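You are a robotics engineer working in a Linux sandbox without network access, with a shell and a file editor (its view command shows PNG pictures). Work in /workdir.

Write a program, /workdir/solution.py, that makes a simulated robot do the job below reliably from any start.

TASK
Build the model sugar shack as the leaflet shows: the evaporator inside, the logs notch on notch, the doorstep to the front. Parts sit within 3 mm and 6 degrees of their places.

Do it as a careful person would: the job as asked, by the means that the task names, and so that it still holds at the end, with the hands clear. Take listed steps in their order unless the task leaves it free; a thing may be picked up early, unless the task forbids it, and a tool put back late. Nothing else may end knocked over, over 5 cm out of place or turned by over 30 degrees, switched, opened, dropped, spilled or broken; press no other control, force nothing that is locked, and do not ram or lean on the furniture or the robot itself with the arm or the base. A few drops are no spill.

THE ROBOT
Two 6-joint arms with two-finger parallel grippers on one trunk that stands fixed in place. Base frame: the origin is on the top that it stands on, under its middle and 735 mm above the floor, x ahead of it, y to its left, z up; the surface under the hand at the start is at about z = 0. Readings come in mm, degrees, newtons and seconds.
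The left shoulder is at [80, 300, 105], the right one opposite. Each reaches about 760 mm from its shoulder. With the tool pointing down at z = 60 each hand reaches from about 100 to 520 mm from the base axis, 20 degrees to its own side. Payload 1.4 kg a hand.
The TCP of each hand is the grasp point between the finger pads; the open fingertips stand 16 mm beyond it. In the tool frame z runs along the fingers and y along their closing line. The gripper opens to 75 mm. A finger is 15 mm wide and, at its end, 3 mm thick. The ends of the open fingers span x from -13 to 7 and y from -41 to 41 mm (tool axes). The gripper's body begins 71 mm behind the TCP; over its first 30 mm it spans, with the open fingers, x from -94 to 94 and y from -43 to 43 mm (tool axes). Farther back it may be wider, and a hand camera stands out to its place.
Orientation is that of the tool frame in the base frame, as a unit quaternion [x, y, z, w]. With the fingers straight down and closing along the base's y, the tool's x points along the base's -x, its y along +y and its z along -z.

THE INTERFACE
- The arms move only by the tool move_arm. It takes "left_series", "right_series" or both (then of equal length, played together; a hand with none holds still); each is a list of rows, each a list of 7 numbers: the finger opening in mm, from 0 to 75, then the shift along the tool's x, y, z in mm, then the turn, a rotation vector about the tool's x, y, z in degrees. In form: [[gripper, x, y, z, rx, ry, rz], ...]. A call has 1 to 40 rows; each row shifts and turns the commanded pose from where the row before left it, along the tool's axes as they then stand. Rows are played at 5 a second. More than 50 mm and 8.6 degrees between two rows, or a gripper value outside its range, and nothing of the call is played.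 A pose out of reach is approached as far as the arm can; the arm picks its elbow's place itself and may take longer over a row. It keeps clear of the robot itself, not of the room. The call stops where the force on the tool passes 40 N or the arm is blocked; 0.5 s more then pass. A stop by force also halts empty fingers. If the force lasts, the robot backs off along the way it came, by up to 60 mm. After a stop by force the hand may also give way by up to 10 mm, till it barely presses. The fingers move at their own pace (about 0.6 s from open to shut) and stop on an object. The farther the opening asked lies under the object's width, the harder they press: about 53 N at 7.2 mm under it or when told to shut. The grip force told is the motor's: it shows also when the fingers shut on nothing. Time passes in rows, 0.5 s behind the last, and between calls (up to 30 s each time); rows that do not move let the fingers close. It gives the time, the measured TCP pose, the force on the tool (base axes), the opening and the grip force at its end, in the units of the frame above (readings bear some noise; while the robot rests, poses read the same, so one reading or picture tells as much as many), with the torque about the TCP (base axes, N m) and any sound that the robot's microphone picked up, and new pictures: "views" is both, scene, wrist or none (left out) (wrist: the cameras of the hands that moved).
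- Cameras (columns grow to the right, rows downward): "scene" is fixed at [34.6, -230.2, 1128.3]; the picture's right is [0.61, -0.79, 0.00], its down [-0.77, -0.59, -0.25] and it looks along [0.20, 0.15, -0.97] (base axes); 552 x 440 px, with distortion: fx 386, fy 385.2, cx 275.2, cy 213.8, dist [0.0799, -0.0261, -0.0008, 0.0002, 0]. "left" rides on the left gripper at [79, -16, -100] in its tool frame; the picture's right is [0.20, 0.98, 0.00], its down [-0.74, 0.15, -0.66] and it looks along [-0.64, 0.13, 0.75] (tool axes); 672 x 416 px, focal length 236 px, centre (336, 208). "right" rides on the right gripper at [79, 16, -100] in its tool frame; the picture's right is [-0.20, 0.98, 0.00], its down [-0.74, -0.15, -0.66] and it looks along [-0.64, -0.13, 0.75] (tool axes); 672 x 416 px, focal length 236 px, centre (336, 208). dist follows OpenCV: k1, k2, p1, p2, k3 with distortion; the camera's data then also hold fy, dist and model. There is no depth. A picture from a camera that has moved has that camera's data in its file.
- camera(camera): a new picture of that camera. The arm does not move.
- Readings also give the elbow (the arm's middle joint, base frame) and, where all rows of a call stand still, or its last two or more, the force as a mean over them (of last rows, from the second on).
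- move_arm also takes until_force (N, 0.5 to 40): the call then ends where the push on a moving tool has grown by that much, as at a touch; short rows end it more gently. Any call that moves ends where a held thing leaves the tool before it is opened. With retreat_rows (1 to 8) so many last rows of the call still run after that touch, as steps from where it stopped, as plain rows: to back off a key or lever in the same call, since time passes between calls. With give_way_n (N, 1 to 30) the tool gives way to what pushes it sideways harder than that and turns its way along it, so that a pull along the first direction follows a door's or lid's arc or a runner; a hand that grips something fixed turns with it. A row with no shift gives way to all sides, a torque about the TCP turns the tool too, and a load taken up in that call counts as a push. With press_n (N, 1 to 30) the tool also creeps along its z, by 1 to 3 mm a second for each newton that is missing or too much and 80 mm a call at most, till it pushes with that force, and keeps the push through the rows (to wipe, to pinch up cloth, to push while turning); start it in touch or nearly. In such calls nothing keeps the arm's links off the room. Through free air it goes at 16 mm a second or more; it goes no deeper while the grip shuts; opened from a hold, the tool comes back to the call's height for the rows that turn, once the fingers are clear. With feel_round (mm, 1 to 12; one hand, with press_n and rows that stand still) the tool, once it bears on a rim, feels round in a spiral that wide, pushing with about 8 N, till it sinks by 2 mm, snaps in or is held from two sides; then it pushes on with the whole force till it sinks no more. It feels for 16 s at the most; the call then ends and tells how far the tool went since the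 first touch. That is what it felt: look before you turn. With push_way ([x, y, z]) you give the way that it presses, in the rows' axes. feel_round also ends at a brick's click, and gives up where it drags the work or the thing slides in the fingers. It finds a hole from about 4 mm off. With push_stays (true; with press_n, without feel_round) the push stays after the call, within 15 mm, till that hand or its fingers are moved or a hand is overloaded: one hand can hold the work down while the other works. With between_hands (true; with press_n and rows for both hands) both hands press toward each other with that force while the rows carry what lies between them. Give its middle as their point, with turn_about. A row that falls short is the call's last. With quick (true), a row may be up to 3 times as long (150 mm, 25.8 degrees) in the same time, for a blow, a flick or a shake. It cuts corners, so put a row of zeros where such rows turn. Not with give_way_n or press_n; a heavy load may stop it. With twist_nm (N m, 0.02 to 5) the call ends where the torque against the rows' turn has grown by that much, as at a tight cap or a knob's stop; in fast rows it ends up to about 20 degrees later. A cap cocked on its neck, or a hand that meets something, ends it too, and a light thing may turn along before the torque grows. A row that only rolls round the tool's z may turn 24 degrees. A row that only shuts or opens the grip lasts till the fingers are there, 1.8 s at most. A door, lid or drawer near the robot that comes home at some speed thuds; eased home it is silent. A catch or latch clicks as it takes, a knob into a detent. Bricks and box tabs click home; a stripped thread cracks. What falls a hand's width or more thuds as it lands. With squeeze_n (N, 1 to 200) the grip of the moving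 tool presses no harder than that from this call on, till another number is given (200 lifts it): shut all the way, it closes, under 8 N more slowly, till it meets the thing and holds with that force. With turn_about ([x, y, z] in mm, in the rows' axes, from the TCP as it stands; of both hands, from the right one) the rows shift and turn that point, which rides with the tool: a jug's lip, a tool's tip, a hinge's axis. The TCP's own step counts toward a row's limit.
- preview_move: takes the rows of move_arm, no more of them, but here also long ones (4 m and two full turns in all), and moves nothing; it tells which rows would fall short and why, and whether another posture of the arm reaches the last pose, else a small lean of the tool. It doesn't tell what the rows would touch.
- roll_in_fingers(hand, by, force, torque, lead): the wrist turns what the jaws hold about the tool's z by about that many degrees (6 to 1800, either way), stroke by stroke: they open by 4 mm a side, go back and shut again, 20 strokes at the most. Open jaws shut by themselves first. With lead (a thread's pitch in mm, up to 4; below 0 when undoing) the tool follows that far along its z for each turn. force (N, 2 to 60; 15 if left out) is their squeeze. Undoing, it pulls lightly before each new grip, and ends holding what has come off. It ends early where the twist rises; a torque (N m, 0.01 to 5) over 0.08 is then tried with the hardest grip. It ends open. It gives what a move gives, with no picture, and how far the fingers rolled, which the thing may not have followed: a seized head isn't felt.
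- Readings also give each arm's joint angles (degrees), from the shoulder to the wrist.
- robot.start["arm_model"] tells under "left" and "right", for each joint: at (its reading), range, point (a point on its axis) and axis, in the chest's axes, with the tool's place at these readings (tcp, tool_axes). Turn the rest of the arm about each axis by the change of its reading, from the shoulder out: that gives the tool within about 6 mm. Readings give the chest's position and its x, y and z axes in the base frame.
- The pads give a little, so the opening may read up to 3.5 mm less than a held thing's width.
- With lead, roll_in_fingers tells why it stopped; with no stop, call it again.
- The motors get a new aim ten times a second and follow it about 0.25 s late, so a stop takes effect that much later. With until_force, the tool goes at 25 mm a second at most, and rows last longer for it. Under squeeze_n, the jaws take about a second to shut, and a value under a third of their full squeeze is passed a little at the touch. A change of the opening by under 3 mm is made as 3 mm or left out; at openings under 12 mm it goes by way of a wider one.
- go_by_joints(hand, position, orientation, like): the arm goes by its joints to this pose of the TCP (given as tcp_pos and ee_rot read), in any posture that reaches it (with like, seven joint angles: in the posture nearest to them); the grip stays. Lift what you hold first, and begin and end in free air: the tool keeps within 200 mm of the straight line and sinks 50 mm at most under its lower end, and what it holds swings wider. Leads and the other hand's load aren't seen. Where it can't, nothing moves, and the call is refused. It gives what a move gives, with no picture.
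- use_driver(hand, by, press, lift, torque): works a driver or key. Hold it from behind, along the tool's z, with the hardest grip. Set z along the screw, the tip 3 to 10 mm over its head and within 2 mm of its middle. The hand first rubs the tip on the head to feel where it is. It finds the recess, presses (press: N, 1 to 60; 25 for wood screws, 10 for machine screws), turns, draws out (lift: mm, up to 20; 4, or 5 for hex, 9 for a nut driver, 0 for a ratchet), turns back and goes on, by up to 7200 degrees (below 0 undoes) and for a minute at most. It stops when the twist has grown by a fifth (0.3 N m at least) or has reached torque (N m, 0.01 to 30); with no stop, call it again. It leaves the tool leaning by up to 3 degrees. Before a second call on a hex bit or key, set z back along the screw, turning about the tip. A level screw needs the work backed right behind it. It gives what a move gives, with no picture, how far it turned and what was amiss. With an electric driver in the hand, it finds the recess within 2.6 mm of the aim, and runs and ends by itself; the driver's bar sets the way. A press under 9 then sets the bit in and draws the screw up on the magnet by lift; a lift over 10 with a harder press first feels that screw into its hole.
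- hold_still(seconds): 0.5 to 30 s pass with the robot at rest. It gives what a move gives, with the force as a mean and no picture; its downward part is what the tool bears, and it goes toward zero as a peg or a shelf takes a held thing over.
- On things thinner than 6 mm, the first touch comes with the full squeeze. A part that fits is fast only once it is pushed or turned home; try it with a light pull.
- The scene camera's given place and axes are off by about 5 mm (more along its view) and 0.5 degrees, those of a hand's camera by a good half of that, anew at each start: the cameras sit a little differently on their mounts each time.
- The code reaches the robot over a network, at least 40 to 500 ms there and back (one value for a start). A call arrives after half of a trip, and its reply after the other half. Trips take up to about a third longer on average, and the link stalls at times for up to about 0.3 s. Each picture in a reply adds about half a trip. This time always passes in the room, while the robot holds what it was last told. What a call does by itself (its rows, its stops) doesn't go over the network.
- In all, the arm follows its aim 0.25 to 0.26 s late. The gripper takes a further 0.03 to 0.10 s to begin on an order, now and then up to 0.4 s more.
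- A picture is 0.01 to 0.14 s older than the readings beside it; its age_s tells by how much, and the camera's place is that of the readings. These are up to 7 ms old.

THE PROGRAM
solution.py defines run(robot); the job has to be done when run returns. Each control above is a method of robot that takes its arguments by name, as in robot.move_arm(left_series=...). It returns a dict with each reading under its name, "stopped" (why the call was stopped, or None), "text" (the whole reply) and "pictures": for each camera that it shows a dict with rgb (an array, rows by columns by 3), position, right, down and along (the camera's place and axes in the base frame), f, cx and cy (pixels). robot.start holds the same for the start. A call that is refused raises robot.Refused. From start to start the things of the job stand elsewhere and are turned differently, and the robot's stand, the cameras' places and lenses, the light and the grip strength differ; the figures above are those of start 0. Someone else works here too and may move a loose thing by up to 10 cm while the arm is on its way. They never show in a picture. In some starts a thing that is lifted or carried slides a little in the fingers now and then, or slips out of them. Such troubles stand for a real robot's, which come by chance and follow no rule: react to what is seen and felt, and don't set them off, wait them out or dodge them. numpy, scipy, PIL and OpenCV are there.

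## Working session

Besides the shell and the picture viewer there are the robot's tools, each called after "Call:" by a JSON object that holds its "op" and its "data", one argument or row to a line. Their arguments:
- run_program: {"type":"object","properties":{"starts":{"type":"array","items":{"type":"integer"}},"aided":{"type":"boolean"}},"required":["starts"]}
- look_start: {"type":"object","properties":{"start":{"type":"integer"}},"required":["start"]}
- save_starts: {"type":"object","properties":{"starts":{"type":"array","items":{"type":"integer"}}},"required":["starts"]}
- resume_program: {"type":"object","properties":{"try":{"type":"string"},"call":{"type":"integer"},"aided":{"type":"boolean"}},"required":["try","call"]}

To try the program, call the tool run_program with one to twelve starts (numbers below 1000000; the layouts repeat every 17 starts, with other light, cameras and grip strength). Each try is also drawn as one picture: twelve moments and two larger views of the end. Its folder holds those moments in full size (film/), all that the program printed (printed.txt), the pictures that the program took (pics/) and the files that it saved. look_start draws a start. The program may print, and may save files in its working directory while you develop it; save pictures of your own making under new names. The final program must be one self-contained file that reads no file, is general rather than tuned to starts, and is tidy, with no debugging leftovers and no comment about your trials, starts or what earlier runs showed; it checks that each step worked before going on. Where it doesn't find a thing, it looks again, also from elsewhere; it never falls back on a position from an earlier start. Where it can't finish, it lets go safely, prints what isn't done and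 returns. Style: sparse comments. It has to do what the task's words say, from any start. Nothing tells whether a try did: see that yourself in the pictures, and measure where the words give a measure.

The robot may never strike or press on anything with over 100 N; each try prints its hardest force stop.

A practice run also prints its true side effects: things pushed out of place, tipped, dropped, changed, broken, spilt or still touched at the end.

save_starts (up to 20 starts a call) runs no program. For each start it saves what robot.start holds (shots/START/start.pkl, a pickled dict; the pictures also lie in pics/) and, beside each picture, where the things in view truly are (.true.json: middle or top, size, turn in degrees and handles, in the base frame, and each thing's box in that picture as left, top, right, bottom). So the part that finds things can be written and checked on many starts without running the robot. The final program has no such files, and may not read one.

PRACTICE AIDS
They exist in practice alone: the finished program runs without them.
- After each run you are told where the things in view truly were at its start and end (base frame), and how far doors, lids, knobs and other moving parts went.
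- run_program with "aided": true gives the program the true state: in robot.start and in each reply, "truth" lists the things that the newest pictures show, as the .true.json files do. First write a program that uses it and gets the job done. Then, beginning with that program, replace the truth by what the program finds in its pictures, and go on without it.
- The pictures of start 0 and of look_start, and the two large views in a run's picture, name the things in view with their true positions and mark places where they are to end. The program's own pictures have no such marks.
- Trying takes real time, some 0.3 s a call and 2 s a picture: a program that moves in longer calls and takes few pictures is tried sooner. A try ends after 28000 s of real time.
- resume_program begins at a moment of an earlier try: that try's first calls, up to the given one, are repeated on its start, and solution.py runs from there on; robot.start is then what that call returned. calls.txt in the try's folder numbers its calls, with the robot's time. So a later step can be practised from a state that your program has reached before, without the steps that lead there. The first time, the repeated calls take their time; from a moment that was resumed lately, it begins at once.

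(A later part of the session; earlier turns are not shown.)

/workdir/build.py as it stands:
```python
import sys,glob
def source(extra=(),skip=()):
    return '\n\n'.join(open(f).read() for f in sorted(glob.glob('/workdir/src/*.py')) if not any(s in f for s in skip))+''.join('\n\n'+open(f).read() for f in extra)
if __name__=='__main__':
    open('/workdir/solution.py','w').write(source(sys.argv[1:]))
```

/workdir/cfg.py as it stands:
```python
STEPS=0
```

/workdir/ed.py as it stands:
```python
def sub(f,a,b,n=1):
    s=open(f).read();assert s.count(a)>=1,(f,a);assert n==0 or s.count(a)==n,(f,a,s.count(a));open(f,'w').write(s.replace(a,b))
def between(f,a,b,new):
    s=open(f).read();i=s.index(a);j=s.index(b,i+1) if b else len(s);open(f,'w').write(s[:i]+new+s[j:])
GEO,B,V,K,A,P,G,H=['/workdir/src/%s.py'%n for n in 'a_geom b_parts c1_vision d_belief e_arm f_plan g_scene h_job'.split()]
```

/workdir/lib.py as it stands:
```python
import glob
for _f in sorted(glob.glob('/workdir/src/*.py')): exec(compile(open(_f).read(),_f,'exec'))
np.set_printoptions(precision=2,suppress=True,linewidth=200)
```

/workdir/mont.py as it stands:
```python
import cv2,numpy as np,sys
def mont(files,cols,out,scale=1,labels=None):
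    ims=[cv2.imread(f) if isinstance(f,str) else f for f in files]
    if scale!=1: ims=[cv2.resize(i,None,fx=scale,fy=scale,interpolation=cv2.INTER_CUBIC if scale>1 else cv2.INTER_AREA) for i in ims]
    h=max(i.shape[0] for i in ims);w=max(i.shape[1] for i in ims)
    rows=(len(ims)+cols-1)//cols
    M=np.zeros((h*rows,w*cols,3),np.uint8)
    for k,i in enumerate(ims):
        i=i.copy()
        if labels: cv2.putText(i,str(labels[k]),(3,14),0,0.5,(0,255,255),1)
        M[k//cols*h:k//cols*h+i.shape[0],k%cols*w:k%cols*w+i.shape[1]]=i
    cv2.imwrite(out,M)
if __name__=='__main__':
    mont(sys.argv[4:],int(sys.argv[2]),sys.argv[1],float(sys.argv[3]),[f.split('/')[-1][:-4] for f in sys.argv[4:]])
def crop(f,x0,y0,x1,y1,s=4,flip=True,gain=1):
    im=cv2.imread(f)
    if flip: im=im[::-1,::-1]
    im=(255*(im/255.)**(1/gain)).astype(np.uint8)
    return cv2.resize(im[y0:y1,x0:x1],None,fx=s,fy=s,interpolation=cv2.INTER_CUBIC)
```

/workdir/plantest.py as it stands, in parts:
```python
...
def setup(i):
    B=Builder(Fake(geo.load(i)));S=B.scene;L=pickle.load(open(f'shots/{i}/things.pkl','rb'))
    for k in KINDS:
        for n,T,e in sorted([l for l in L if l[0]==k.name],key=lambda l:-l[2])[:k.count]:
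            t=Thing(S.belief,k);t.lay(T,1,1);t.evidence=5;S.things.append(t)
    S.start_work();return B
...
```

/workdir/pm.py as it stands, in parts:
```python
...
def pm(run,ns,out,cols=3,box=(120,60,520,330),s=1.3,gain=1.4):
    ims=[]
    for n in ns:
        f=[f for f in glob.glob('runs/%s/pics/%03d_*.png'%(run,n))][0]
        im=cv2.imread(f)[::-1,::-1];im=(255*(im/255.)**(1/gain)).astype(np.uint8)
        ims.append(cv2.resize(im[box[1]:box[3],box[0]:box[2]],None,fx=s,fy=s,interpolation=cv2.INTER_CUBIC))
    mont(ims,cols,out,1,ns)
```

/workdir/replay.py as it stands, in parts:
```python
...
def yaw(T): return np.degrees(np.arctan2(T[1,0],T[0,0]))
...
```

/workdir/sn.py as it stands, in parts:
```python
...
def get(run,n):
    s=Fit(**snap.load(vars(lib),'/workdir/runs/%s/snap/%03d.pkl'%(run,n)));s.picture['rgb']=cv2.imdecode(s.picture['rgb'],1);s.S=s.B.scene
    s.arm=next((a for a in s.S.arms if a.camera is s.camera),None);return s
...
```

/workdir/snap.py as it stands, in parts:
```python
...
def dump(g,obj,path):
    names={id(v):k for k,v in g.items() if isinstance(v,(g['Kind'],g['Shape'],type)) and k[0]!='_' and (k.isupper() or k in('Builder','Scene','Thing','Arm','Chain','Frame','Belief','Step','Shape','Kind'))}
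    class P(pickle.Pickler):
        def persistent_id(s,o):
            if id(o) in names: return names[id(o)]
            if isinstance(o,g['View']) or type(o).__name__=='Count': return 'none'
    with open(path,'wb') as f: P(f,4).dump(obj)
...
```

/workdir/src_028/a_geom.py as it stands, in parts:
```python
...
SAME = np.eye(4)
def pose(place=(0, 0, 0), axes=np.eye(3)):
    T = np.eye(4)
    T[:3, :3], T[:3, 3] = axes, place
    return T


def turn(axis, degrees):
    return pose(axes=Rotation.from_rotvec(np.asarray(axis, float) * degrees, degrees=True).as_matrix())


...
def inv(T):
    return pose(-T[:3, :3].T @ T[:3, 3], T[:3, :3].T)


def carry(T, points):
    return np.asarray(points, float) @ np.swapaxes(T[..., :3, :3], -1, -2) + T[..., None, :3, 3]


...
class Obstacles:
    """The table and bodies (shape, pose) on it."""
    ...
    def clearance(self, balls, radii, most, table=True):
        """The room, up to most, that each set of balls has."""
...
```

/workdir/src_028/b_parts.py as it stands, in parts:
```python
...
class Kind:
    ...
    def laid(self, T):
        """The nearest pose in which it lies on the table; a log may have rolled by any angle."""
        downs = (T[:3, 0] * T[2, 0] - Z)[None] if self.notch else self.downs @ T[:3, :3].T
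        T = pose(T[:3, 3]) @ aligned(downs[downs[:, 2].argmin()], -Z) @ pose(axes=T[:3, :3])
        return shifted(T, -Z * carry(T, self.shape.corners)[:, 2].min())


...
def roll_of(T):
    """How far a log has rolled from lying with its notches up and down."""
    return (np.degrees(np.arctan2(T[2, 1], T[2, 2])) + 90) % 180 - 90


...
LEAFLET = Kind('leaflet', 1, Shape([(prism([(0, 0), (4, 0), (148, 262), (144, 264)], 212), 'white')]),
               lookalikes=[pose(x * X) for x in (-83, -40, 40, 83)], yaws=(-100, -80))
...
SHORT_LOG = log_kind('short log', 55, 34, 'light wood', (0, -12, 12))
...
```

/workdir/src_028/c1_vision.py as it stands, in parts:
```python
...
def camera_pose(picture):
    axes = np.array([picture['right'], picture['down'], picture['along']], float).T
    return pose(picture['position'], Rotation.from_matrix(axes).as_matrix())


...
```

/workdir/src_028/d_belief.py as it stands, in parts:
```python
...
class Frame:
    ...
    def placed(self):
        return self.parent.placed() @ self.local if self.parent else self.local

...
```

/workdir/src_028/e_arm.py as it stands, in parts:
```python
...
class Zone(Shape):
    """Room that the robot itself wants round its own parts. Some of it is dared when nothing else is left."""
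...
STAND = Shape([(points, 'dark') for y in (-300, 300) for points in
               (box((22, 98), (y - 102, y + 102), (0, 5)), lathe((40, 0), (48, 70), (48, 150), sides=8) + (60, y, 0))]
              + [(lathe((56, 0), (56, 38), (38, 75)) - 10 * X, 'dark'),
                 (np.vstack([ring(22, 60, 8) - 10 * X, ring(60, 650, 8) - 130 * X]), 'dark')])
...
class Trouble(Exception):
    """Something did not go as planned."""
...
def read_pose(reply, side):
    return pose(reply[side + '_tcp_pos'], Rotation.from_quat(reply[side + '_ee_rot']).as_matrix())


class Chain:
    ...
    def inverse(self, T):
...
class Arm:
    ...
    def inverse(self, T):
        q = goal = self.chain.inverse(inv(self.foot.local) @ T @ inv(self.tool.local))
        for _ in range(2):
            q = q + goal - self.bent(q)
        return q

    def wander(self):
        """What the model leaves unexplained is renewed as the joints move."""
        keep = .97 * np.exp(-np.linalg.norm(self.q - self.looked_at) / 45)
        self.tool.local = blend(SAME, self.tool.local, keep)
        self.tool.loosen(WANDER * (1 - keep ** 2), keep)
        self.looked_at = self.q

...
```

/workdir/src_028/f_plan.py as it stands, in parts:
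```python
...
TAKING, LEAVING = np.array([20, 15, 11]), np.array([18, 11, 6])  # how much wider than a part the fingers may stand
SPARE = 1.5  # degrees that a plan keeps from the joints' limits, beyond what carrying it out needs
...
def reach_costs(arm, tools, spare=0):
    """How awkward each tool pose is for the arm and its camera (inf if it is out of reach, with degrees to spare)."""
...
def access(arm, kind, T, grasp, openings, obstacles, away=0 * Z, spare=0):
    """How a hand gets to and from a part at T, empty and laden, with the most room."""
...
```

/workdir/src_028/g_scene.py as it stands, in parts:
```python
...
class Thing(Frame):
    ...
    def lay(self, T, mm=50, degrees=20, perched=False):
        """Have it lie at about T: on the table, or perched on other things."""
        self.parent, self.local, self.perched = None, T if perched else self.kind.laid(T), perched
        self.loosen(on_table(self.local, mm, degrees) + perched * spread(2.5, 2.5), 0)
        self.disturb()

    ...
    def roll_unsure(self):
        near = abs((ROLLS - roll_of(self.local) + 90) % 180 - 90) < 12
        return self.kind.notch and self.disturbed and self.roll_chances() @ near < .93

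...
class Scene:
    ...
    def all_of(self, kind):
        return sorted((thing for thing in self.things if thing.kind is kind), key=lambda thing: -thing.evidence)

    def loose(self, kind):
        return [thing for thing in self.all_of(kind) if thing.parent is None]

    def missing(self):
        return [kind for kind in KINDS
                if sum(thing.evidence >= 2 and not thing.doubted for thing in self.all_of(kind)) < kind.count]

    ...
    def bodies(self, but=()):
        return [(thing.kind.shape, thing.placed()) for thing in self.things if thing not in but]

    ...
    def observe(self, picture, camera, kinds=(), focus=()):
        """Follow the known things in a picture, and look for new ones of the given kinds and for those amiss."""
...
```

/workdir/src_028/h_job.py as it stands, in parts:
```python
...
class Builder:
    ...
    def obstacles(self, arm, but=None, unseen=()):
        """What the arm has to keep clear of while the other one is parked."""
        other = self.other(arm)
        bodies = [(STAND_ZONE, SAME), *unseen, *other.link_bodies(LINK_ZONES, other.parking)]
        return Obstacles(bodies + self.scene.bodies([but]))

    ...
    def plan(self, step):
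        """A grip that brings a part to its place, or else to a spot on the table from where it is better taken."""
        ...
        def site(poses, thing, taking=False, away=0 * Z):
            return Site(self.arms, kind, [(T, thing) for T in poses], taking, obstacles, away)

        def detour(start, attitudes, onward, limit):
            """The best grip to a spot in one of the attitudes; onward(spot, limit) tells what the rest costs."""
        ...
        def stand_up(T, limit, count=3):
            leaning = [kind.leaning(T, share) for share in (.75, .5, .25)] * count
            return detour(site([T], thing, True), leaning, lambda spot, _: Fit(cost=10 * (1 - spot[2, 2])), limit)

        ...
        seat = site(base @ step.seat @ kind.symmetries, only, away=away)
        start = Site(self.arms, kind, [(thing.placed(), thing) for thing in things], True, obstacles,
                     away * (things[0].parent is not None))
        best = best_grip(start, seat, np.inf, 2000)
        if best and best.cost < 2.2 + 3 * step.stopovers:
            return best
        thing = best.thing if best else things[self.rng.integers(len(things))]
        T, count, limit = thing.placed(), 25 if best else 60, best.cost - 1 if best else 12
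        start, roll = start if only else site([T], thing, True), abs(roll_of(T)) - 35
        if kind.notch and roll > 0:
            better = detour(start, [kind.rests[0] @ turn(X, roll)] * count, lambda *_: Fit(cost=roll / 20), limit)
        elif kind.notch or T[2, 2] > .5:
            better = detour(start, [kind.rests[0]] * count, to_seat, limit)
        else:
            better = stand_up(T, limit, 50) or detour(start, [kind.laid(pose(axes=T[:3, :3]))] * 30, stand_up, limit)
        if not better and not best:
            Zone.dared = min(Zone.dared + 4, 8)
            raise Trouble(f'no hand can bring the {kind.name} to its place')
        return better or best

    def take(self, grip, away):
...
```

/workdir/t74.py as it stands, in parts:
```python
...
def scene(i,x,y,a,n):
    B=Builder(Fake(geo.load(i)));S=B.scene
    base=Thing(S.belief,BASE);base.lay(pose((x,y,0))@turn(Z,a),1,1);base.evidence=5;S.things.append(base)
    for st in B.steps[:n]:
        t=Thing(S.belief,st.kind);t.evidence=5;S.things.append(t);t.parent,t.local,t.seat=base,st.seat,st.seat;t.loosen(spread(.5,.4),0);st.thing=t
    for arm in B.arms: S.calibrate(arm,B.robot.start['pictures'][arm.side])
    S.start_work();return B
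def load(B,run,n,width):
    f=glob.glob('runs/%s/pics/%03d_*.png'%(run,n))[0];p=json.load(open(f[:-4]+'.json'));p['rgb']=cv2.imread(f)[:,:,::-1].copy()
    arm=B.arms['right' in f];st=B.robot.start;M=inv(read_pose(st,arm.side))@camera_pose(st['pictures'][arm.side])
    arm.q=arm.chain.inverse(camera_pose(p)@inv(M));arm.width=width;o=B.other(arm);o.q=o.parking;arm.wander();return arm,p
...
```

```bash
cd /workdir && cat > t81.py <<'E'
from plantest import *
import sys
B=setup(7);S=B.scene
print([(t.kind.name[:3],*t.placed()[:2,3].round().astype(int).tolist(),round(np.degrees(np.arctan2(t.local[1,0],t.local[0,0])))) for t in S.things])
for st in B.steps[:11]:
    t=S.loose(st.kind)[0];t.parent,t.local=B.base,st.seat
t=S.loose(SHORT_LOG)[0];t.lay(pose((602,317,9))@turn(Z,67),1,1)
arm=B.arms[0];T=t.placed();obs=B.obstacles(arm,t)
c=reach_costs(arm,T@SHORT_LOG.picks,SPARE);print(len(c),np.isfinite(c).sum(),np.sort(c)[:10])
for k in np.argsort(c)[:400:20]:
    if c[k]<np.inf:
        w=access(arm,SHORT_LOG,T,SHORT_LOG.picks[k],18+TAKING,obs,0*Z,SPARE);U=T@SHORT_LOG.picks[k]
        print(k,'%.2f'%c[k],U[:3,2].round(2),U[:3,1].round(2),arm.inverse(U).round(),w.room,arm.clearance(arm.inverse(U)[None],obs,29))
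t0=time.time()
try: g=B.plan(B.steps[11]);print(g.cost,g.spot)
except Trouble as e: print(e)
print(time.time()-t0)
E
python3 t81.py
```

```text
[('lea', 552, 40, -90), ('bas', 295, 22, -32), ('roo', 449, -211, -103), ('cup', 488, 67, 130), ('bar', 332, -205, -87), ('doo', 174, -167, -111), ('gab', 420, -431, 65), ('gab', 655, -408, -141), ('eva', 411, -344, 56), ('chi', 247, -382, -180), ('lon', 409, 267, -92), ('lon', 354, 255, -80), ('lon', 455, 261, 87), ('lon', 514, 215, 94), ('lon', 270, 239, 97), ('lon', 180, 260, 72), ('sho', 318, 398, 7), ('sho', 393, 522, -152), ('sho', 522, 380, 9), ('sho', 454, 429, -179), ('sho', 189, 370, 5), ('sho', 254, 475, 35)]
15552 1716 [0.27 0.27 0.27 0.27 0.27 0.27 0.27 0.27 0.33 0.33]
447 0.27 [ 0.2   0.46 -0.87] [ 0.92 -0.39  0.  ] [  13.   57.   54.   63.  120. -102.] 0 [-4.81]
738 0.49 [ 0.25  0.59 -0.77] [ 0.92 -0.39  0.  ] [  13.   57.   58.   55.  130. -104.] 0 [-4.62]
14984 0.68 [ 0.28  0.25 -0.93] [ 0.91 -0.38  0.17] [   9.   46.   68.   50.  107. -104.] 0 [-4.75]
454 0.76 [ 0.3   0.71 -0.64] [ 0.92 -0.39  0.  ] [ 17.  58.  63.  51. 140. -99.] 0 [-16.91]
14699 0.85 [ 0.28  0.25 -0.93] [ 0.91 -0.38  0.17] [   8.   48.   67.   49.  107. -106.] 0 [-4.67]
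15277 0.92 [ 0.33  0.4  -0.85] [ 0.91 -0.38  0.17] [  10.   48.   71.   43.  117. -105.] 0 [-4.82]
15280 1.03 [ 0.37  0.54 -0.75] [ 0.91 -0.38  0.17] [  12.   49.   74.   38.  128. -103.] 0 [-4.75]
14328 1.15 [ 0.31 -0.13 -0.94] [-0.86  0.37 -0.34] [-8. 52. 55. 55. 80. 60.] 3.014265853000392 [3.01]
14327 1.18 [ 0.38  0.03 -0.93] [-0.86  0.37 -0.34] [-5. 46. 67. 44. 90. 64.] 0 [-3.68]
14710 1.30 [ 0.4   0.66 -0.63] [ 0.91 -0.38  0.17] [  16.   52.   76.   33.  139. -101.] 0 [-23.42]
14608 1.31 [ 0.43  0.19 -0.88] [-0.86  0.37 -0.34] [-4. 43. 71. 38. 99. 64.] 0.7643389860169876 [0.76]
14689 1.36 [ 0.16 -0.07 -0.98] [ 0.91 -0.38  0.17] [   1.   53.   51.   66.   86. -111.] 0 [-4.15]
13836 1.41 [ 0.47  0.34 -0.81] [ 0.86 -0.37  0.34] [  11.   40.   86.   26.  115. -103.] 0 [-4.74]
14415 1.51 [ 0.47  0.34 -0.81] [ 0.86 -0.37  0.34] [   9.   42.   85.   25.  115. -105.] 0 [-4.87]
14030 1.60 [ 0.47  0.34 -0.81] [-0.86  0.37 -0.34] [  1.  39.  80.  30. 111.  68.] 0 [-3.53]
13841 1.61 [ 0.49  0.49 -0.72] [ 0.86 -0.37  0.34] [  13.   44.   87.   21.  126. -101.] 0 [-8.4]
13178 1.77 [ 0.46 -0.2  -0.87] [-0.8   0.34 -0.5 ] [-11.  45.  71.  37.  74.  60.] 0 [-3.21]
13757 1.80 [ 0.39 -0.35 -0.85] [-0.8   0.34 -0.5 ] [-15.  56.  53.  52.  64.  54.] 0 [-2.36]
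15463 1.84 [ 0.4   0.66 -0.63] [-0.91  0.38 -0.17] [  7.  45.  74.  33. 135.  68.] 0 [-6.89]
13257 1.88 [ 0.57  0.13 -0.81] [ 0.8  -0.34  0.5 ] [   8.   33.   98.   14.  102. -103.] 0 [-3.16]
1.8328834579145807 [[ -0.2   -0.98   0.   379.17]
 [  0.98  -0.2    0.   221.48]
 [  0.     0.     1.     9.  ]
 [  0.     0.     0.     1.  ]]
8.921846151351929
```

```bash
cd /workdir && ls runs/030_start126/pics/*.png | tail -12; tail -30 runs/030_start126/calls.txt | cut -c1-150
```

```text
runs/030_start126/pics/515_left.png
runs/030_start126/pics/526_left.png
runs/030_start126/pics/529_left.png
runs/030_start126/pics/533_left.png
runs/030_start126/pics/547_left.png
runs/030_start126/pics/555_left.png
runs/030_start126/pics/559_left.png
runs/030_start126/pics/563_left.png
runs/030_start126/pics/566_left.png
runs/030_start126/pics/569_left.png
runs/030_start126/pics/576_left.png
runs/030_start126/pics/582_right.png
505 719.3 s go_by_joints
506 720.2 s go_by_joints
507 721.0 s move_arm
508 728.9 s move_arm
509 729.7 s go_by_joints
510 730.8 s move_arm
511 731.6 s move_arm
512 739.4 s move_arm
513 740.2 s go_by_joints
514 741.5 s move_arm
515 742.4 s move_arm
516 745.9 s move_arm
517 746.7 s go_by_joints
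518 747.6 s move_arm
519 753.8 s move_arm
520 754.7 s go_by_joints
521 755.5 s move_arm
522 791.0 s move_arm
523 791.9 s go_by_joints
524 799.8 s move_arm
525 800.7 s go_by_joints
526 801.5 s move_arm
527 810.2 s move_arm
528 811.0 s go_by_joints
529 818.2 s move_arm
530 819.1 s go_by_joints
531 820.3 s move_arm
532 821.1 s move_arm
533 829.0 s move_arm
534 829.8 s go_by_joints
```

```bash
cd /workdir && cat pm.py; python3 -c "
from pm import *
pm('030_start126',[555,559,563,566,569,576],'/tmp/p.png',2)
"; (FAR=100 timeout 570 python3 ghost.py runs/030_start126 2>&1 | tail -3); grep -n "TROUBLE\|Traceback\|STEP\|search" runs/030_start126/trace.txt | tail -12 | cut -c1-400
```

```text
import sys,glob,cv2,numpy as np
from mont import mont
def pm(run,ns,out,cols=3,box=(120,60,520,330),s=1.3,gain=1.4):
    ims=[]
    for n in ns:
        f=[f for f in glob.glob('runs/%s/pics/%03d_*.png'%(run,n))][0]
        im=cv2.imread(f)[::-1,::-1];im=(255*(im/255.)**(1/gain)).astype(np.uint8)
        ims.append(cv2.resize(im[box[1]:box[3],box[0]:box[2]],None,fx=s,fy=s,interpolation=cv2.INTER_CUBIC))
    mont(ims,cols,out,1,ns)
no hand can bring the short log to its place
diverged at /workdir/runs/030_start126/pics/504_left.png (np.float64(225.1384952267214), np.float64(89.96158011795927))
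/workdir/runs/030_start126 71 85
737:STEP 10 short log t466 call 417
738: TROUBLE no hand can bring the short log to its place call 417
739:STEP 10 short log t466 call 417
740: TROUBLE no hand can bring the short log to its place call 417
741:STEP 10 short log t466 call 417
742: TROUBLE no hand can bring the short log to its place call 417
743:STEP 10 short log t466 call 417
744: TROUBLE no hand can bring the short log to its place call 417
745:STEP 10 short log t466 call 417
746: TROUBLE no hand can bring the short log to its place call 417
747:STEP 10 short log t466 call 417
748: TROUBLE no hand can bring the short log to its place call 417
```

View /tmp/p.png

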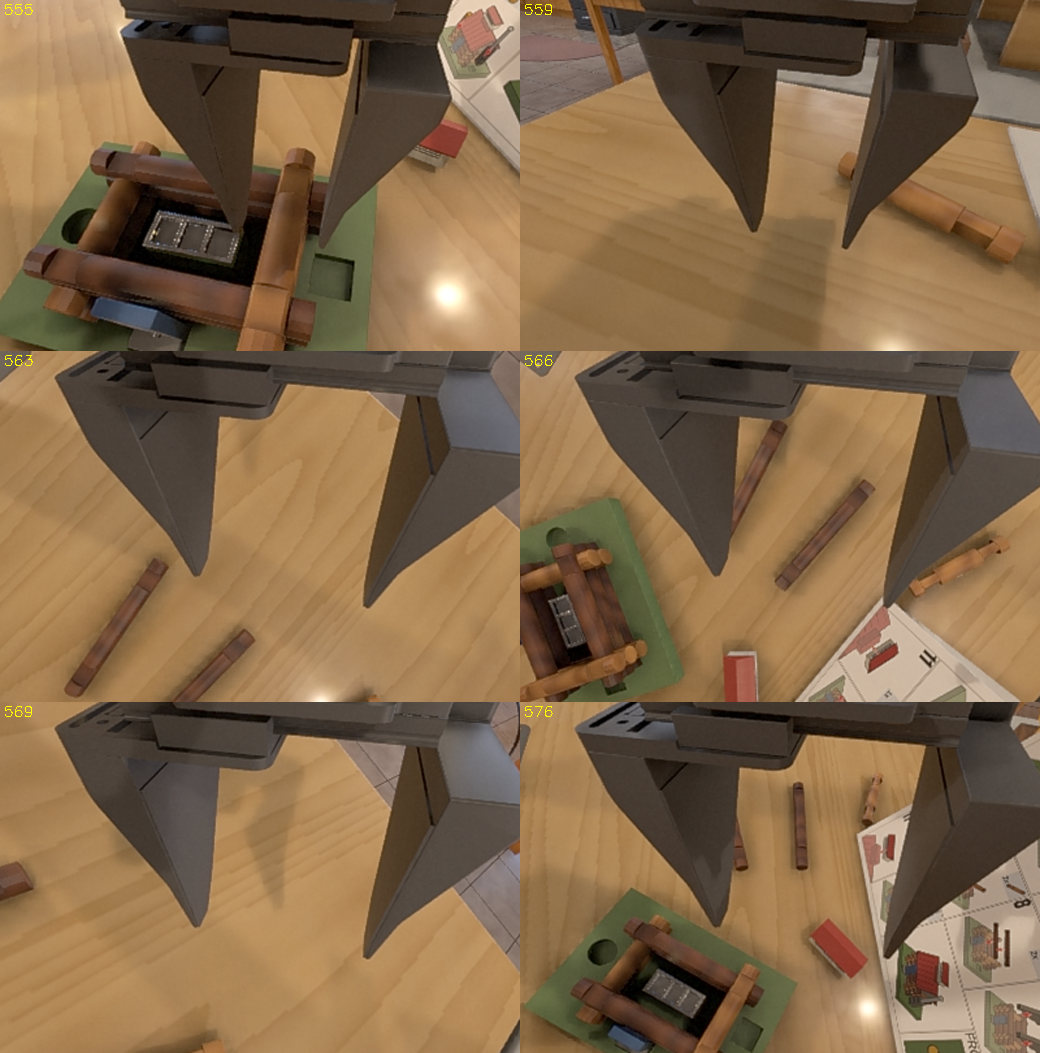

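```bash
cd /workdir && cat sn.py; ls runs/030_start126/snap | tail -2; grep -n "searched" runs/030_start126/trace.txt | cut -c1-700; grep -h -o '"name": "[a-z ]*leaflet[^}]*}' shots/126/pics/*.true.json | head -3; python3 -c "
import json,glob
for f in glob.glob('shots/126/pics/*.true.json'):
    J=json.load(open(f)); print([ (t['name']) for t in (J if isinstance(J,list) else J.get('things',[]))][:40])
" | cut -c1-600
```

```text
import os;os.environ.setdefault('OMP_NUM_THREADS','1');os.environ.setdefault('OPENBLAS_NUM_THREADS','1')
import lib,snap
from lib import *
from mont import mont
from replay import draw,yaw
def get(run,n):
    s=Fit(**snap.load(vars(lib),'/workdir/runs/%s/snap/%03d.pkl'%(run,n)));s.picture['rgb']=cv2.imdecode(s.picture['rgb'],1);s.S=s.B.scene
    s.arm=next((a for a in s.S.arms if a.camera is s.camera),None);return s
def tw(T): v=pose_twist(T);return np.r_[v[:3],np.degrees(v[3:])]
def werr(A,T): return np.r_[A[:3,3]-T[:3,3],np.degrees(Rotation.from_matrix(A[:3,:3]@T[:3,:3].T).as_rotvec())]
def crop(view,fit,s=4,pad=25,dots=True,size=None):
    P=fit.edges['pixels'];lo=np.maximum(P.min(0)-pad,0).astype(int);hi=np.minimum(P.max(0)+pad,(view.width,view.height)).astype(int)
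    if size: s=size/(hi-lo).max()
    im=cv2.resize(view.rgb[lo[1]:hi[1],lo[0]:hi[0],::-1].astype(np.uint8),None,fx=s,fy=s,interpolation=cv2.INTER_CUBIC)
    if dots:
        for p,m in zip(P,fit.matched): cv2.circle(im,tuple(np.int32(((p-lo+.5)*s-.5)*16)),20,(255,255,0) if m else (255,0,255),-1,cv2.LINE_AA,4)
    im=im[::-1,::-1]
    if size: im=np.pad(im,((0,size+2-im.shape[0]),(0,size+2-im.shape[1]),(0,0)))
    return im.copy()
070.pkl
071.pkl
34: searched; missing [] t13 [('lea', 555, 37), ('lon', 413, 264), ('lon', 357, 252), ('sho', 323, 395), ('cup', 490, 63), ('lon', 459, 257), ('sho', 399, 518), ('sho', 528, 375), ('sho', 459, 425), ('roo', 449, -214), ('eva', 411, -346), ('gab', 419, -434), ('bar', 332, -207), ('gab', 655, -412), ('bas', 296, 20), ('doo', 175, -168), ('lon', 518, 211), ('chi', 245, -384), ('lon', 274, 237), ('lon', 185, 259), ('sho', 194, 368), ('sho', 259, 473)]
['model base', 'short log', 'short log', 'long log', 'long log', 'short log', 'short log', 'long log', 'long log', 'short log', 'short log', 'long log', 'long log', 'gable', 'gable', 'red roof']
['model base', 'short log', 'short log', 'long log', 'long log', 'short log', 'short log', 'long log', 'long log', 'short log', 'short log', 'long log', 'long log', 'gable', 'gable', 'red roof']
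['model base', 'short log', 'short log', 'long log', 'long log', 'short log', 'short log', 'long log', 'long log', 'short log', 'short log', 'long log', 'long log', 'gable', 'gable', 'red roof']
```

```bash
cd /workdir && cat > t82.py <<'E'
from sn import *
import time
s=get('030_start126',70);B=s.B;S=s.S
print([(t.kind.name[:3],*t.placed()[:3,3].round().astype(int).tolist(),round(np.degrees(np.arctan2(t.local[1,0],t.local[0,0])))) for t in S.things if t.parent is None])
t=sorted(S.loose(SHORT_LOG),key=lambda t:-t.local[0,3])[0]
arm=B.arms[0]
for xy in (595,319),(598,315),(602,317):
  t.lay(pose((*xy,9))@turn(Z,67),1,1);T=t.placed();obs=B.obstacles(arm,t)
  print(xy,'log room',obs.clearance(carry(T,SHORT_LOG.skin)[None],0,30,table=False))
  c=reach_costs(arm,T@SHORT_LOG.picks,SPARE);K=np.argsort(c)[:np.isfinite(c).sum()]
  r=arm.clearance(arm.inverse(T@SHORT_LOG.picks[K]),obs,29);K=K[r>0];print(len(K))
  n=0
  for k in K[::3]:
        w=access(arm,SHORT_LOG,T,SHORT_LOG.picks[k],18+TAKING,obs,0*Z,SPARE);U=T@SHORT_LOG.picks[k]
        if w.room>0:
            n+=1
            if n<8: print(k,'%.2f'%c[k],U[:3,2].round(2),U[:3,1].round(2),arm.inverse(U).round(),'%.1f %.1f'%(w.room,w.cost))
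  print(n)
E
python3 t82.py
```

```text
[('lea', 554, 39, 0, -90), ('lon', 356, 254, 9, 100), ('cup', 489, 65, 0, -50), ('lon', 457, 259, 9, 87), ('sho', 526, 377, 9, -171), ('roo', 447, -212, 0, -103), ('gab', 418, -433, 0, -115), ('bar', 331, -206, 0, -30), ('gab', 654, -411, 0, -141), ('bas', 295, 21, 0, -32), ('chi', 244, -383, 0, -96), ('sho', 191, 370, 9, 4)]
(595, 319) log room [15.27]
68
15478 0.58 [ 0.23  0.09 -0.97] [-0.91  0.38 -0.17] [-4. 59. 40. 64. 97. 60.] 0.9 2.7
15189 0.58 [ 0.23  0.09 -0.97] [-0.91  0.38 -0.17] [-2. 54. 49. 61. 97. 63.] 2.8 0.6
14902 0.58 [ 0.23  0.09 -0.97] [-0.91  0.38 -0.17] [-3. 56. 45. 62. 97. 62.] 0.9 2.7
15184 0.72 [ 0.28  0.25 -0.93] [-0.91  0.38 -0.17] [  2.  48.  60.  52. 107.  65.] 3.6 0.3
14897 0.72 [ 0.28  0.25 -0.93] [-0.91  0.38 -0.17] [  0.  50.  57.  52. 107.  64.] 1.8 1.0
15468 1.03 [ 0.33  0.4  -0.85] [-0.91  0.38 -0.17] [  2.  46.  64.  45. 117.  65.] 2.5 0.7
14616 1.15 [ 0.31 -0.13 -0.94] [-0.86  0.37 -0.34] [-9. 53. 53. 53. 82. 57.] 3.0 0.5
15
(598, 315) log room [12.92]
55
15189 0.58 [ 0.23  0.09 -0.97] [-0.91  0.38 -0.17] [-1. 55. 47. 62. 97. 63.] 2.8 0.6
15477 0.58 [ 0.23  0.09 -0.97] [-0.91  0.38 -0.17] [-4. 60. 38. 65. 97. 61.] 2.8 0.6
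15478 0.58 [ 0.23  0.09 -0.97] [-0.91  0.38 -0.17] [-4. 60. 38. 65. 97. 61.] 0.9 2.7
14897 0.72 [ 0.28  0.25 -0.93] [-0.91  0.38 -0.17] [  1.  51.  56.  53. 107.  65.] 1.8 1.0
15185 0.72 [ 0.28  0.25 -0.93] [-0.91  0.38 -0.17] [  2.  49.  58.  53. 107.  66.] 1.8 1.0
14893 1.03 [ 0.33  0.4  -0.85] [-0.91  0.38 -0.17] [  4.  46.  65.  45. 117.  67.] 0.8 2.9
15468 1.03 [ 0.33  0.4  -0.85] [-0.91  0.38 -0.17] [  3.  47.  63.  46. 117.  66.] 2.5 0.7
17
(602, 317) log room [14.93]
51
15188 0.58 [ 0.23  0.09 -0.97] [-0.91  0.38 -0.17] [-2. 57. 43. 63. 97. 63.] 4.8 0.1
14900 0.58 [ 0.23  0.09 -0.97] [-0.91  0.38 -0.17] [-3. 59. 39. 65. 97. 62.] 4.8 0.1
14896 0.72 [ 0.28  0.25 -0.93] [-0.91  0.38 -0.17] [  0.  52.  53.  55. 107.  64.] 3.6 0.3
15473 0.72 [ 0.28  0.25 -0.93] [-0.91  0.38 -0.17] [ -1.  53.  50.  55. 107.  63.] 1.8 1.0
14893 1.03 [ 0.33  0.4  -0.85] [-0.91  0.38 -0.17] [  4.  48.  63.  46. 117.  66.] 0.8 2.9
15469 1.03 [ 0.33  0.4  -0.85] [-0.91  0.38 -0.17] [  3.  49.  61.  46. 117.  65.] 0.8 2.9
14616 1.15 [ 0.31 -0.13 -0.94] [-0.86  0.37 -0.34] [-9. 56. 49. 55. 82. 57.] 3.0 0.5
16
```

```bash
cd /workdir && cat > t83.py <<'E'
from sn import *
import time,json,pickle
s=get('030_start126',70);B=s.B;S=s.S;arm=B.arms[0]
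st=B.steps[10];t=sorted(S.loose(SHORT_LOG),key=lambda t:t.local[0,3])[0];st.thing=t;t.parent,t.local,t.seat=B.base,st.seat,st.seat
for a in B.arms: a.held=None
start=pickle.load(open('shots/126/start.pkl','rb'));M=inv(read_pose(start,'left'))@camera_pose(start['pictures']['left'])
def show(): print([(t.placed()[:3,3].round(1),round(yaw(t.local)),'roll %.0f'%roll_of(t.local),t.doubted,t.perched,round(t.evidence,1),t.roll_unsure()) for t in S.loose(SHORT_LOG)],[(t.placed()[:3,3].round(1),round(yaw(t.local))) for t in S.all_of(LEAFLET)],len(S.things))
for n,w in (559,38),(563,75),(566,75),(569,75):
    p=json.load(open('runs/030_start126/pics/%d_left.json'%n));p['rgb']=cv2.imread('runs/030_start126/pics/%d_left.png'%n)[:,:,::-1].copy()
    arm.q=arm.chain.inverse(camera_pose(p)@inv(M));arm.width=w;arm.wander()
    S.observe(p,arm.camera,set(S.missing()),S.loose(SHORT_LOG) if n==559 else ());show()
snap.dump(vars(lib),dict(B=B,picture={'rgb':cv2.imencode('.png',p['rgb'])[1]},camera=arm.camera),'runs/030_start126/snap/100.pkl')
t0=time.time()
try: g=B.plan(B.steps[11]);print(g.cost,g.spot)
except Trouble as e: print(e)
print(time.time()-t0)
E
python3 t83.py
```

```text
[(array([525.6, 377.7,   8.9]), -171, 'roll 0', False, False, 5, False)] [(array([553.9,  38.6,   0.1]), -90)] 22
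[(array([525.6, 377.6,   8.9]), -171, 'roll 0', True, False, 2.5, False), (array([592.5, 323.2,   9. ]), -112, 'roll -50', False, False, np.float64(1.3), np.True_)] [(array([554. ,  38.5,   0.1]), -90)] 23
[(array([592.1, 321.6,   9. ]), -112, 'roll -50', False, False, np.float64(2.6), np.True_)] [(array([553.6,  38.7,   0.1]), -90)] 22
[(array([591.9, 322.5,   9. ]), -112, 'roll -60', False, False, np.float64(4.3), np.False_)] [(array([553.8,  38.8,   0.1]), -90)] 22
no hand can bring the short log to its place
10.839143514633179
```

```bash
cd /workdir && python3 - <<'E'
from ed import *
sub(H,"""        start, roll = start if only else site([T], thing, True), abs(roll_of(T)) - 35
""","""        start, roll = start if only else site([T], thing, True), abs(roll_of(T)) - 35
        lying = [kind.laid(pose(axes=T[:3, :3]))] * 30
""")
sub(H,"""            better = stand_up(T, limit, 50) or detour(start, [kind.laid(pose(axes=T[:3, :3]))] * 30, stand_up, limit)
        if not better and not best:
            Zone.dared = min(Zone.dared + 4, 8)
            raise Trouble(f'no hand can bring the {kind.name} to its place')
        return better or best
""","""            better = stand_up(T, limit, 50) or detour(start, lying, stand_up, limit)
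        if better or best:
            return better or best
        Zone.dared = min(Zone.dared + 4, 8)
        shift = kind.notch and detour(start, lying, lambda *_: Fit(cost=0), limit)
        if not shift:
            raise Trouble(f'no hand can bring the {kind.name} to its place')
        return shift
""")
E
python3 build.py && python3 t83.py | tail -6; cat lib.py | head -20
cat > t84.py <<'E'
"planner test: the part for a step is displaced as by another person"
from plantest import *
import sys
def f(seed):
    rng=np.random.default_rng(seed);i=seed%17;B=setup(i);S=B.scene
    n=int(rng.choice([0,1,11,13,15,16,17,18,19,11,13,15]));Zone.dared=0
    for st in B.steps[:n]:
        L=S.loose(st.kind);t=L[rng.integers(len(L))];t.parent,t.local=B.base,st.seat
    st=B.steps[n]
    if not S.loose(st.kind): return
    t=S.loose(st.kind)[0];T0=t.placed();obs=Obstacles([(STAND,SAME)]+S.bodies([t]))
    for _ in range(200):
        a=rng.uniform(0,7);d=rng.uniform(50,100)
        T=pose(T0[:3,3]+d*np.array([np.cos(a),np.sin(a),0]))@turn(Z,rng.uniform(-70,70))@pose(axes=T0[:3,:3])
        if t.kind.notch and rng.random()<.6: T=T@turn(X,rng.choice([-60,-30,30,60,90]))
        room=obs.clearance(carry(T,t.kind.skin)[None],0,40,table=False)[0]
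        if room>10 and T[0,3]<680 and abs(T[1,3])<680 and T[0,3]>0: break
    t.lay(T,1,1);out=[];t0=time.time()
    for tries in range(7):
        try: g=B.plan(st)
        except Trouble:
            out.append('X')
            if out[-3:]==['X']*3: break
            continue
        out.append('%s%.1f%s'%(g.arm.side[0].upper(),g.cost,'' if g.spot is None else '*'))
        if g.spot is None: break
        g.thing.lay(g.spot,1,1);st.thing=g.thing;st.stopovers+=g.spot[2,2]>.9999
    ok=out[-1]!='X' and out[-1][-1]!='*'
    print('ok  ' if ok else 'FAIL',seed,i,st.kind.name,T0[:2,3].round(),T[:2,3].round(),'yaw %.0f roll %.0f room %.0f'%(yaw(T),roll_of(T),room),' '.join(out),'%.0fs'%(time.time()-t0),flush=True)
if __name__=='__main__':
    with Pool(2) as p: p.map(f,[int(a) for a in sys.argv[1:]] or range(340),1)
E
timeout 540 python3 t84.py > /tmp/t84.txt; grep -c ok /tmp/t84.txt; grep FAIL /tmp/t84.txt
```

```text
[(array([591.9, 322.5,   9. ]), -112, 'roll -60', False, False, np.float64(4.3), np.False_)] [(array([553.8,  38.8,   0.1]), -90)] 22
3.216300181938726 [[  0.91   0.21   0.37 212.59]
 [ -0.43   0.45   0.78 258.6 ]
 [  0.    -0.87   0.5    9.  ]
 [  0.     0.     0.     1.  ]]
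14.289020299911499
import glob
for _f in sorted(glob.glob('/workdir/src/*.py')): exec(compile(open(_f).read(),_f,'exec'))
np.set_printoptions(precision=2,suppress=True,linewidth=200)
199
FAIL 109 7 cupola [488.  67.] [485.   6.] yaw 167 roll -0 room 18 X X X 9s
FAIL 129 10 cupola [525. -18.] [499.  37.] yaw 159 roll -0 room 18 X X X 7s
```

```bash
cd /workdir; awk '{print $1,$4,$NF}' /tmp/t84.txt | awk '{n[$2]++} END{for(k in n) print k,n[k]}' | tr '\n' ' '; echo; grep -v "FAIL" /tmp/t84.txt | grep " X\| [LR][3-9]\." | cut -c1-150 | head -30; cat > t85.py <<'E'
from t84 import *
import t84
def dbg(seed):
    plan=Builder.plan
    def p(B,st):
        t=B.scene.loose(st.kind)[0];T=t.placed();K=st.kind
        print([(x.kind.name[:3],*x.placed()[:2,3].round().astype(int).tolist()) for x in B.scene.things if x.parent is None])
        for arm in B.arms:
            obs=B.obstacles(arm,t);c=reach_costs(arm,T@K.picks,SPARE);print(arm.side,np.isfinite(c).sum())
            for k in np.argsort(c)[:40:3]:
                if c[k]<np.inf:
                    U=T@K.picks[k];w=access(arm,K,T,K.picks[k],K.grips[k].span+TAKING,obs,0*Z,SPARE)
                    print(k,'%.2f'%c[k],U[:3,2].round(2),U[:3,1].round(2),arm.inverse(U).round(),w.room,arm.clearance(arm.inverse(U)[None],obs,K.grips[k].span+11))
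        raise SystemExit
    Builder.plan=p;t84.f(seed)
dbg(int(sys.argv[1]))
E
python3 t85.py 109; python3 t85.py 129
```

```text
evaporator 16 barrel 15 gable 35 chimney 19 short 25 long 31 roof 21 door 17 cupola 22 
ok   3 3 short log [171. 376.] [219. 425.] yaw 17 roll 60 room 27 L3.1* R1.9 13s
ok   0 0 long log [301. 265.] [343. 238.] yaw -31 roll -90 room 40 L3.1* R2.9* R1.7* L0.6 77s
ok   32 15 long log [211. 194.] [285. 233.] yaw -26 roll 90 room 40 L2.9* L3.3* L1.5 69s
ok   50 16 short log [255. 534.] [245. 481.] yaw -153 roll 60 room 40 L3.1* L3.9* L0.2 37s
ok   59 8 short log [452. 431.] [473. 476.] yaw -115 roll -90 room 40 L2.9* L4.4* R1.6 34s
ok   65 14 short log [469. 174.] [439. 215.] yaw -119 roll -60 room 40 L3.8* L1.8* R0.3 33s
ok   67 16 short log [476. 475.] [411. 483.] yaw -19 roll -60 room 40 L3.6* L1.6 12s
ok   91 6 chimney [ 346. -380.] [ 307. -294.] yaw 144 roll 0 room 40 R3.3 1s
ok   112 10 short log [469. 429.] [382. 399.] yaw -38 roll 60 room 37 L3.2* L1.7 35s
ok   121 2 long log [443. 347.] [374. 349.] yaw -124 roll 60 room 33 L3.1* L3.4 29s
ok   134 15 short log [460. 414.] [491. 371.] yaw -37 roll -60 room 26 L4.3* R2.2 13s
[('lea', 552, 40), ('bas', 295, 22), ('cup', 485, 6), ('bar', 332, -205), ('chi', 247, -382)]
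left 38
268 0.18 [ 0.33 -0.08 -0.94] [0.23 0.97 0.  ] [35. 50. 54. 56. 97. 21.] 0 [-11.87]
258 0.49 [ 0.49 -0.12 -0.87] [0.23 0.97 0.  ] [ 37.  39.  75.  36. 102.  20.] 0 [-8.68]
269 0.64 [ 0.36  0.05 -0.93] [0.23 0.96 0.14] [ 38.  55.  45.  64. 105.  21.] 0 [-11.82]
253 0.87 [ 0.63 -0.15 -0.77] [0.23 0.97 0.  ] [ 38.  33.  91.  18. 106.  19.] 0 [-10.31]
260 0.91 [ 0.46 -0.23 -0.86] [ 0.23  0.96 -0.14] [34. 37. 81. 31. 94. 22.] 0 [-8.16]
259 0.95 [ 0.51  0.   -0.86] [0.23 0.96 0.14] [ 39.  43.  69.  42. 109.  20.] 0 [-11.89]
250 1.29 [ 0.6  -0.25 -0.76] [ 0.23  0.96 -0.14] [36. 30. 95. 13. 98. 22.] 0 [-10.99]
267 1.31 [ 0.43 -0.33 -0.84] [ 0.23  0.94 -0.26] [32. 36. 84. 26. 87. 23.] 0 [-6.8]
254 1.33 [ 0.65 -0.05 -0.76] [0.23 0.96 0.14] [ 41.  36.  86.  22. 113.  17.] 0 [-11.59]
266 1.38 [ 0.54  0.1  -0.84] [0.23 0.94 0.26] [ 41.  47.  64.  47. 116.  19.] 0 [-10.32]
251 1.75 [ 0.67  0.04 -0.74] [0.23 0.94 0.26] [ 43.  38.  83.  27. 120.  16.] 0 [-9.8]
244 1.83 [ 0.84 -0.2  -0.5 ] [0.23 0.97 0.  ] [ 41.  26. 115. -20. 114.  15.] 0 [-21.97]
241 3.00 [ 0.96 -0.23 -0.17] [0.23 0.97 0.  ] [ 44.  34. 128. -62. 120.   6.] 0 [-67.14]
right 36
273 0.47 [ 0.33 -0.08 -0.94] [0.23 0.97 0.  ] [-37.  58.  40.  68.  75. -49.] 0 [-4.91]
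269 0.60 [ 0.36  0.05 -0.93] [0.23 0.96 0.14] [-36.  48.  59.  54.  80. -49.] 0 [-7.57]
284 0.67 [ 0.2   0.09 -0.98] [0.23 0.96 0.14] [-33.  59.  38.  69.  88. -47.] 0 [-5.5]
248 0.87 [ 0.63 -0.15 -0.77] [0.23 0.97 0.  ] [-43.  42.  73.  39.  57. -49.] 0 [-9.92]
259 0.91 [ 0.51  0.   -0.86] [0.23 0.96 0.14] [-38.  41.  73.  40.  71. -50.] 0 [-10.27]
271 1.01 [ 0.39  0.16 -0.91] [0.23 0.94 0.26] [-34.  42.  71.  42.  85. -49.] 0 [-11.41]
261 1.31 [ 0.54  0.1  -0.84] [0.23 0.94 0.26] [-37.  36.  82.  30.  76. -51.] 0 [-10.54]
246 1.32 [ 0.74 -0.18 -0.64] [0.23 0.97 0.  ] [-46.  38.  84.  25.  49. -47.] 0 [-13.89]
265 1.52 [ 0.46 -0.23 -0.86] [ 0.23  0.96 -0.14] [-42.  58.  41.  68.  61. -50.] 0 [-4.33]
260 1.71 [ 0.46 -0.23 -0.86] [ 0.23  0.96 -0.14] [-42.  58.  40.  69.  61. -50.] 0 [-4.45]
245 1.83 [ 0.84 -0.2  -0.5 ] [0.23 0.97 0.  ] [-48.  37.  93.   9.  40. -43.] 0 [-24.47]
242 2.61 [ 0.91 -0.22 -0.34] [0.23 0.97 0.  ] [-51.  37. 102. -10.  32. -35.] 0 [-45.05]
[('lea', 569, -64), ('bas', 317, 47), ('cup', 499, 37), ('bar', 425, -445), ('chi', 414, -314)]
left 38
268 0.18 [ 0.32 -0.12 -0.94] [0.36 0.93 0.  ] [31. 48. 58. 53. 93.  9.] 0 [-11.72]
258 0.49 [ 0.47 -0.18 -0.87] [0.36 0.93 0.  ] [32. 37. 79. 33. 95.  9.] 0 [-11.22]
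269 0.64 [ 0.37 -0.   -0.93] [0.36 0.92 0.14] [ 34.  50.  54.  57. 102.  10.] 0 [-11.55]
253 0.87 [ 0.6  -0.23 -0.77] [0.36 0.93 0.  ] [33. 31. 94. 14. 97.  9.] 0 [-11.66]
264 0.95 [ 0.51 -0.07 -0.86] [0.36 0.92 0.14] [ 35.  40.  76.  35. 104.   8.] 0 [-11.7]
277 1.01 [ 0.23 -0.35 -0.91] [ 0.35  0.9  -0.26] [26. 46. 64. 48. 78. 10.] 0 [-5.26]
250 1.29 [ 0.56 -0.33 -0.76] [ 0.36  0.92 -0.14] [30. 29. 97. 12. 89. 12.] 0 [-10.47]
267 1.31 [ 0.38 -0.39 -0.84] [ 0.35  0.9  -0.26] [27. 36. 83. 28. 80. 12.] 0 [-11.13]
254 1.33 [ 0.64 -0.13 -0.76] [0.36 0.92 0.14] [ 35.  32.  92.  16. 105.   6.] 0 [-10.5]
266 1.38 [ 0.55  0.03 -0.84] [0.35 0.9  0.26] [ 37.  41.  74.  37. 111.   7.] 0 [-10.01]
251 1.75 [ 0.67 -0.05 -0.74] [0.35 0.9  0.26] [ 38.  33.  91.  18. 112.   4.] 0 [-10.17]
244 1.83 [ 0.81 -0.31 -0.5 ] [0.36 0.93 0.  ] [ 34.  24. 119. -24. 101.   7.] 0 [-24.23]
241 3.00 [ 0.92 -0.36 -0.17] [0.36 0.93 0.  ] [ 35.  32. 132. -66. 104.   2.] 0 [-67.14]
right 44
248 0.87 [ 0.6  -0.23 -0.77] [0.36 0.93 0.  ] [-45.  56.  46.  58.  54. -60.] 0 [-6.52]
281 0.87 [ 0.25  0.17 -0.95] [0.35 0.9  0.26] [-34.  59.  38.  64.  90. -56.] 0 [-3.41]
276 1.01 [ 0.41  0.1  -0.91] [0.35 0.9  0.26] [-36.  50.  56.  49.  81. -58.] 0 [-10.43]
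93 1.07 [ 0.32 -0.12 -0.94] [-0.36 -0.93 -0.  ] [-47.  59.  45.  68.  71. 113.] 0 [-10.39]
274 1.12 [ 0.37 -0.   -0.93] [0.36 0.92 0.14] [-38.  61.  35.  66.  77. -58.] 0 [-7.53]
254 1.29 [ 0.64 -0.13 -0.76] [0.36 0.92 0.14] [-44.  48.  64.  41.  57. -60.] 0 [-7.72]
261 1.31 [ 0.55  0.03 -0.84] [0.35 0.9  0.26] [-40.  44.  68.  39.  71. -60.] 0 [-11.72]
247 1.32 [ 0.71 -0.28 -0.64] [0.36 0.93 0.  ] [-47.  52.  60.  44.  44. -59.] 0 [-13.51]
94 1.56 [ 0.37 -0.   -0.93] [-0.36 -0.92 -0.14] [-46.  49.  63.  52.  74. 113.] 0 [-10.38]
251 1.68 [ 0.67 -0.05 -0.74] [0.35 0.9  0.26] [-43.  41.  76.  29.  60. -61.] 0 [-9.9]
109 1.69 [ 0.64 -0.13 -0.76] [-0.36 -0.92 -0.14] [-52.  48.  76.  34.  54. 111.] 0 [-35.87]
115 1.74 [ 0.56 -0.33 -0.76] [-0.36 -0.92  0.14] [-52.  61.  51.  61.  49. 112.] 0 [-27.27]
101 1.92 [ 0.55  0.03 -0.84] [-0.35 -0.9  -0.26] [-49.  43.  80.  31.  67. 111.] 0 [-24.94]
96 1.97 [ 0.41  0.1  -0.91] [-0.35 -0.9  -0.26] [-45.  44.  75.  39.  77. 113.] 0 [-11.86]
```

```bash
cd /workdir && cat pl.py; (FAR=100 timeout 575 python3 ghost.py runs/030_start122 runs/030_start113 2>&1 | tail -6)
```

```text
import glob,json,os,sys
out=[]
for f in sorted(glob.glob('runs/%s/pics/*.json'%sys.argv[1]),key=lambda f:int(os.path.basename(f).split('_')[0])):
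    j=json.load(open(f));n=int(os.path.basename(f).split('_')[0])
    if int(sys.argv[2])<=n<=int(sys.argv[3]): out.append('%s%s(%d,%d,%d)'%(n,os.path.basename(f).split('_')[1][0],*j['position']))
print(' '.join(out))
no hand can bring the long log to its place
no hand can bring the long log to its place
no hand can bring the long log to its place
no hand can bring the long log to its place
diverged at /workdir/runs/030_start113/pics/725_left.png (np.float64(616.0074964242153), np.float64(101.09173402050706))
/workdir/runs/030_start113 108 162
```

```bash
cd /workdir; for s in 122 113; do echo == $s; grep -n "TROUBLE\|STEP" runs/030_start$s/trace.txt | tail -7 | cut -c1-150; done; python3 pl.py 030_start122 760 1050; echo; python3 pl.py 030_start113 640 800
```

```text
== 122
1334:STEP 14 gable t813 call 761
1412:STEP 15 gable t859 call 807
1487:STEP 16 roof t915 call 855
1560:STEP 17 cupola t976 call 901
1639:STEP 18 barrel t1024 call 949
1710:STEP 19 chimney t1087 call 994
1763:STEP 19 chimney t1135 call 1034
== 113
999: TROUBLE no hand can bring the long log to its place call 556
1000:STEP 13 long log t610 call 556
1001: TROUBLE no hand can bring the long log to its place call 556
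1002:STEP 13 long log t610 call 556
1003: TROUBLE no hand can bring the long log to its place call 556
1004:STEP 13 long log t610 call 556
1005: TROUBLE no hand can bring the long log to its place call 556
766l(416,172,173) 769l(414,172,179) 783l(415,175,172) 787l(416,176,179) 801l(417,174,172) 804l(417,175,177) 816l(415,174,172) 819l(414,174,177) 830l(415,171,172) 833l(416,171,178) 849l(415,174,172) 856l(294,219,115) 873l(294,218,143) 877l(334,206,180) 881l(164,114,361) 886l(274,223,132) 899l(274,224,110) 902l(416,194,183) 905l(418,192,171) 919l(418,192,160) 928l(418,194,203) 935r(171,-413,143) 947r(171,-411,122) 950r(287,-23,199) 953r(287,-23,187) 964r(286,-22,178) 973r(287,-24,220) 981l(348,1,154) 995l(346,2,148) 998l(231,74,234) 1002l(233,75,226) 1016l(233,74,211) 1024l(232,74,241) 1029l(4,118,130)

644l(267,373,124) 653l(268,374,127) 656l(360,158,197) 660l(359,158,183) 671l(360,157,172) 678l(360,158,196) 683l(125,311,167) 714l(229,191,322) 718l(-15,159,216) 722l(-14,175,239) 725l(26,97,164) 728l(322,368,165) 734l(125,329,176) 756l(124,330,170) 760l(266,274,162) 773l(267,274,163) 777l(260,359,171) 780l(314,204,170) 783l(431,180,164) 787l(131,433,166) 791l(196,251,129)
```

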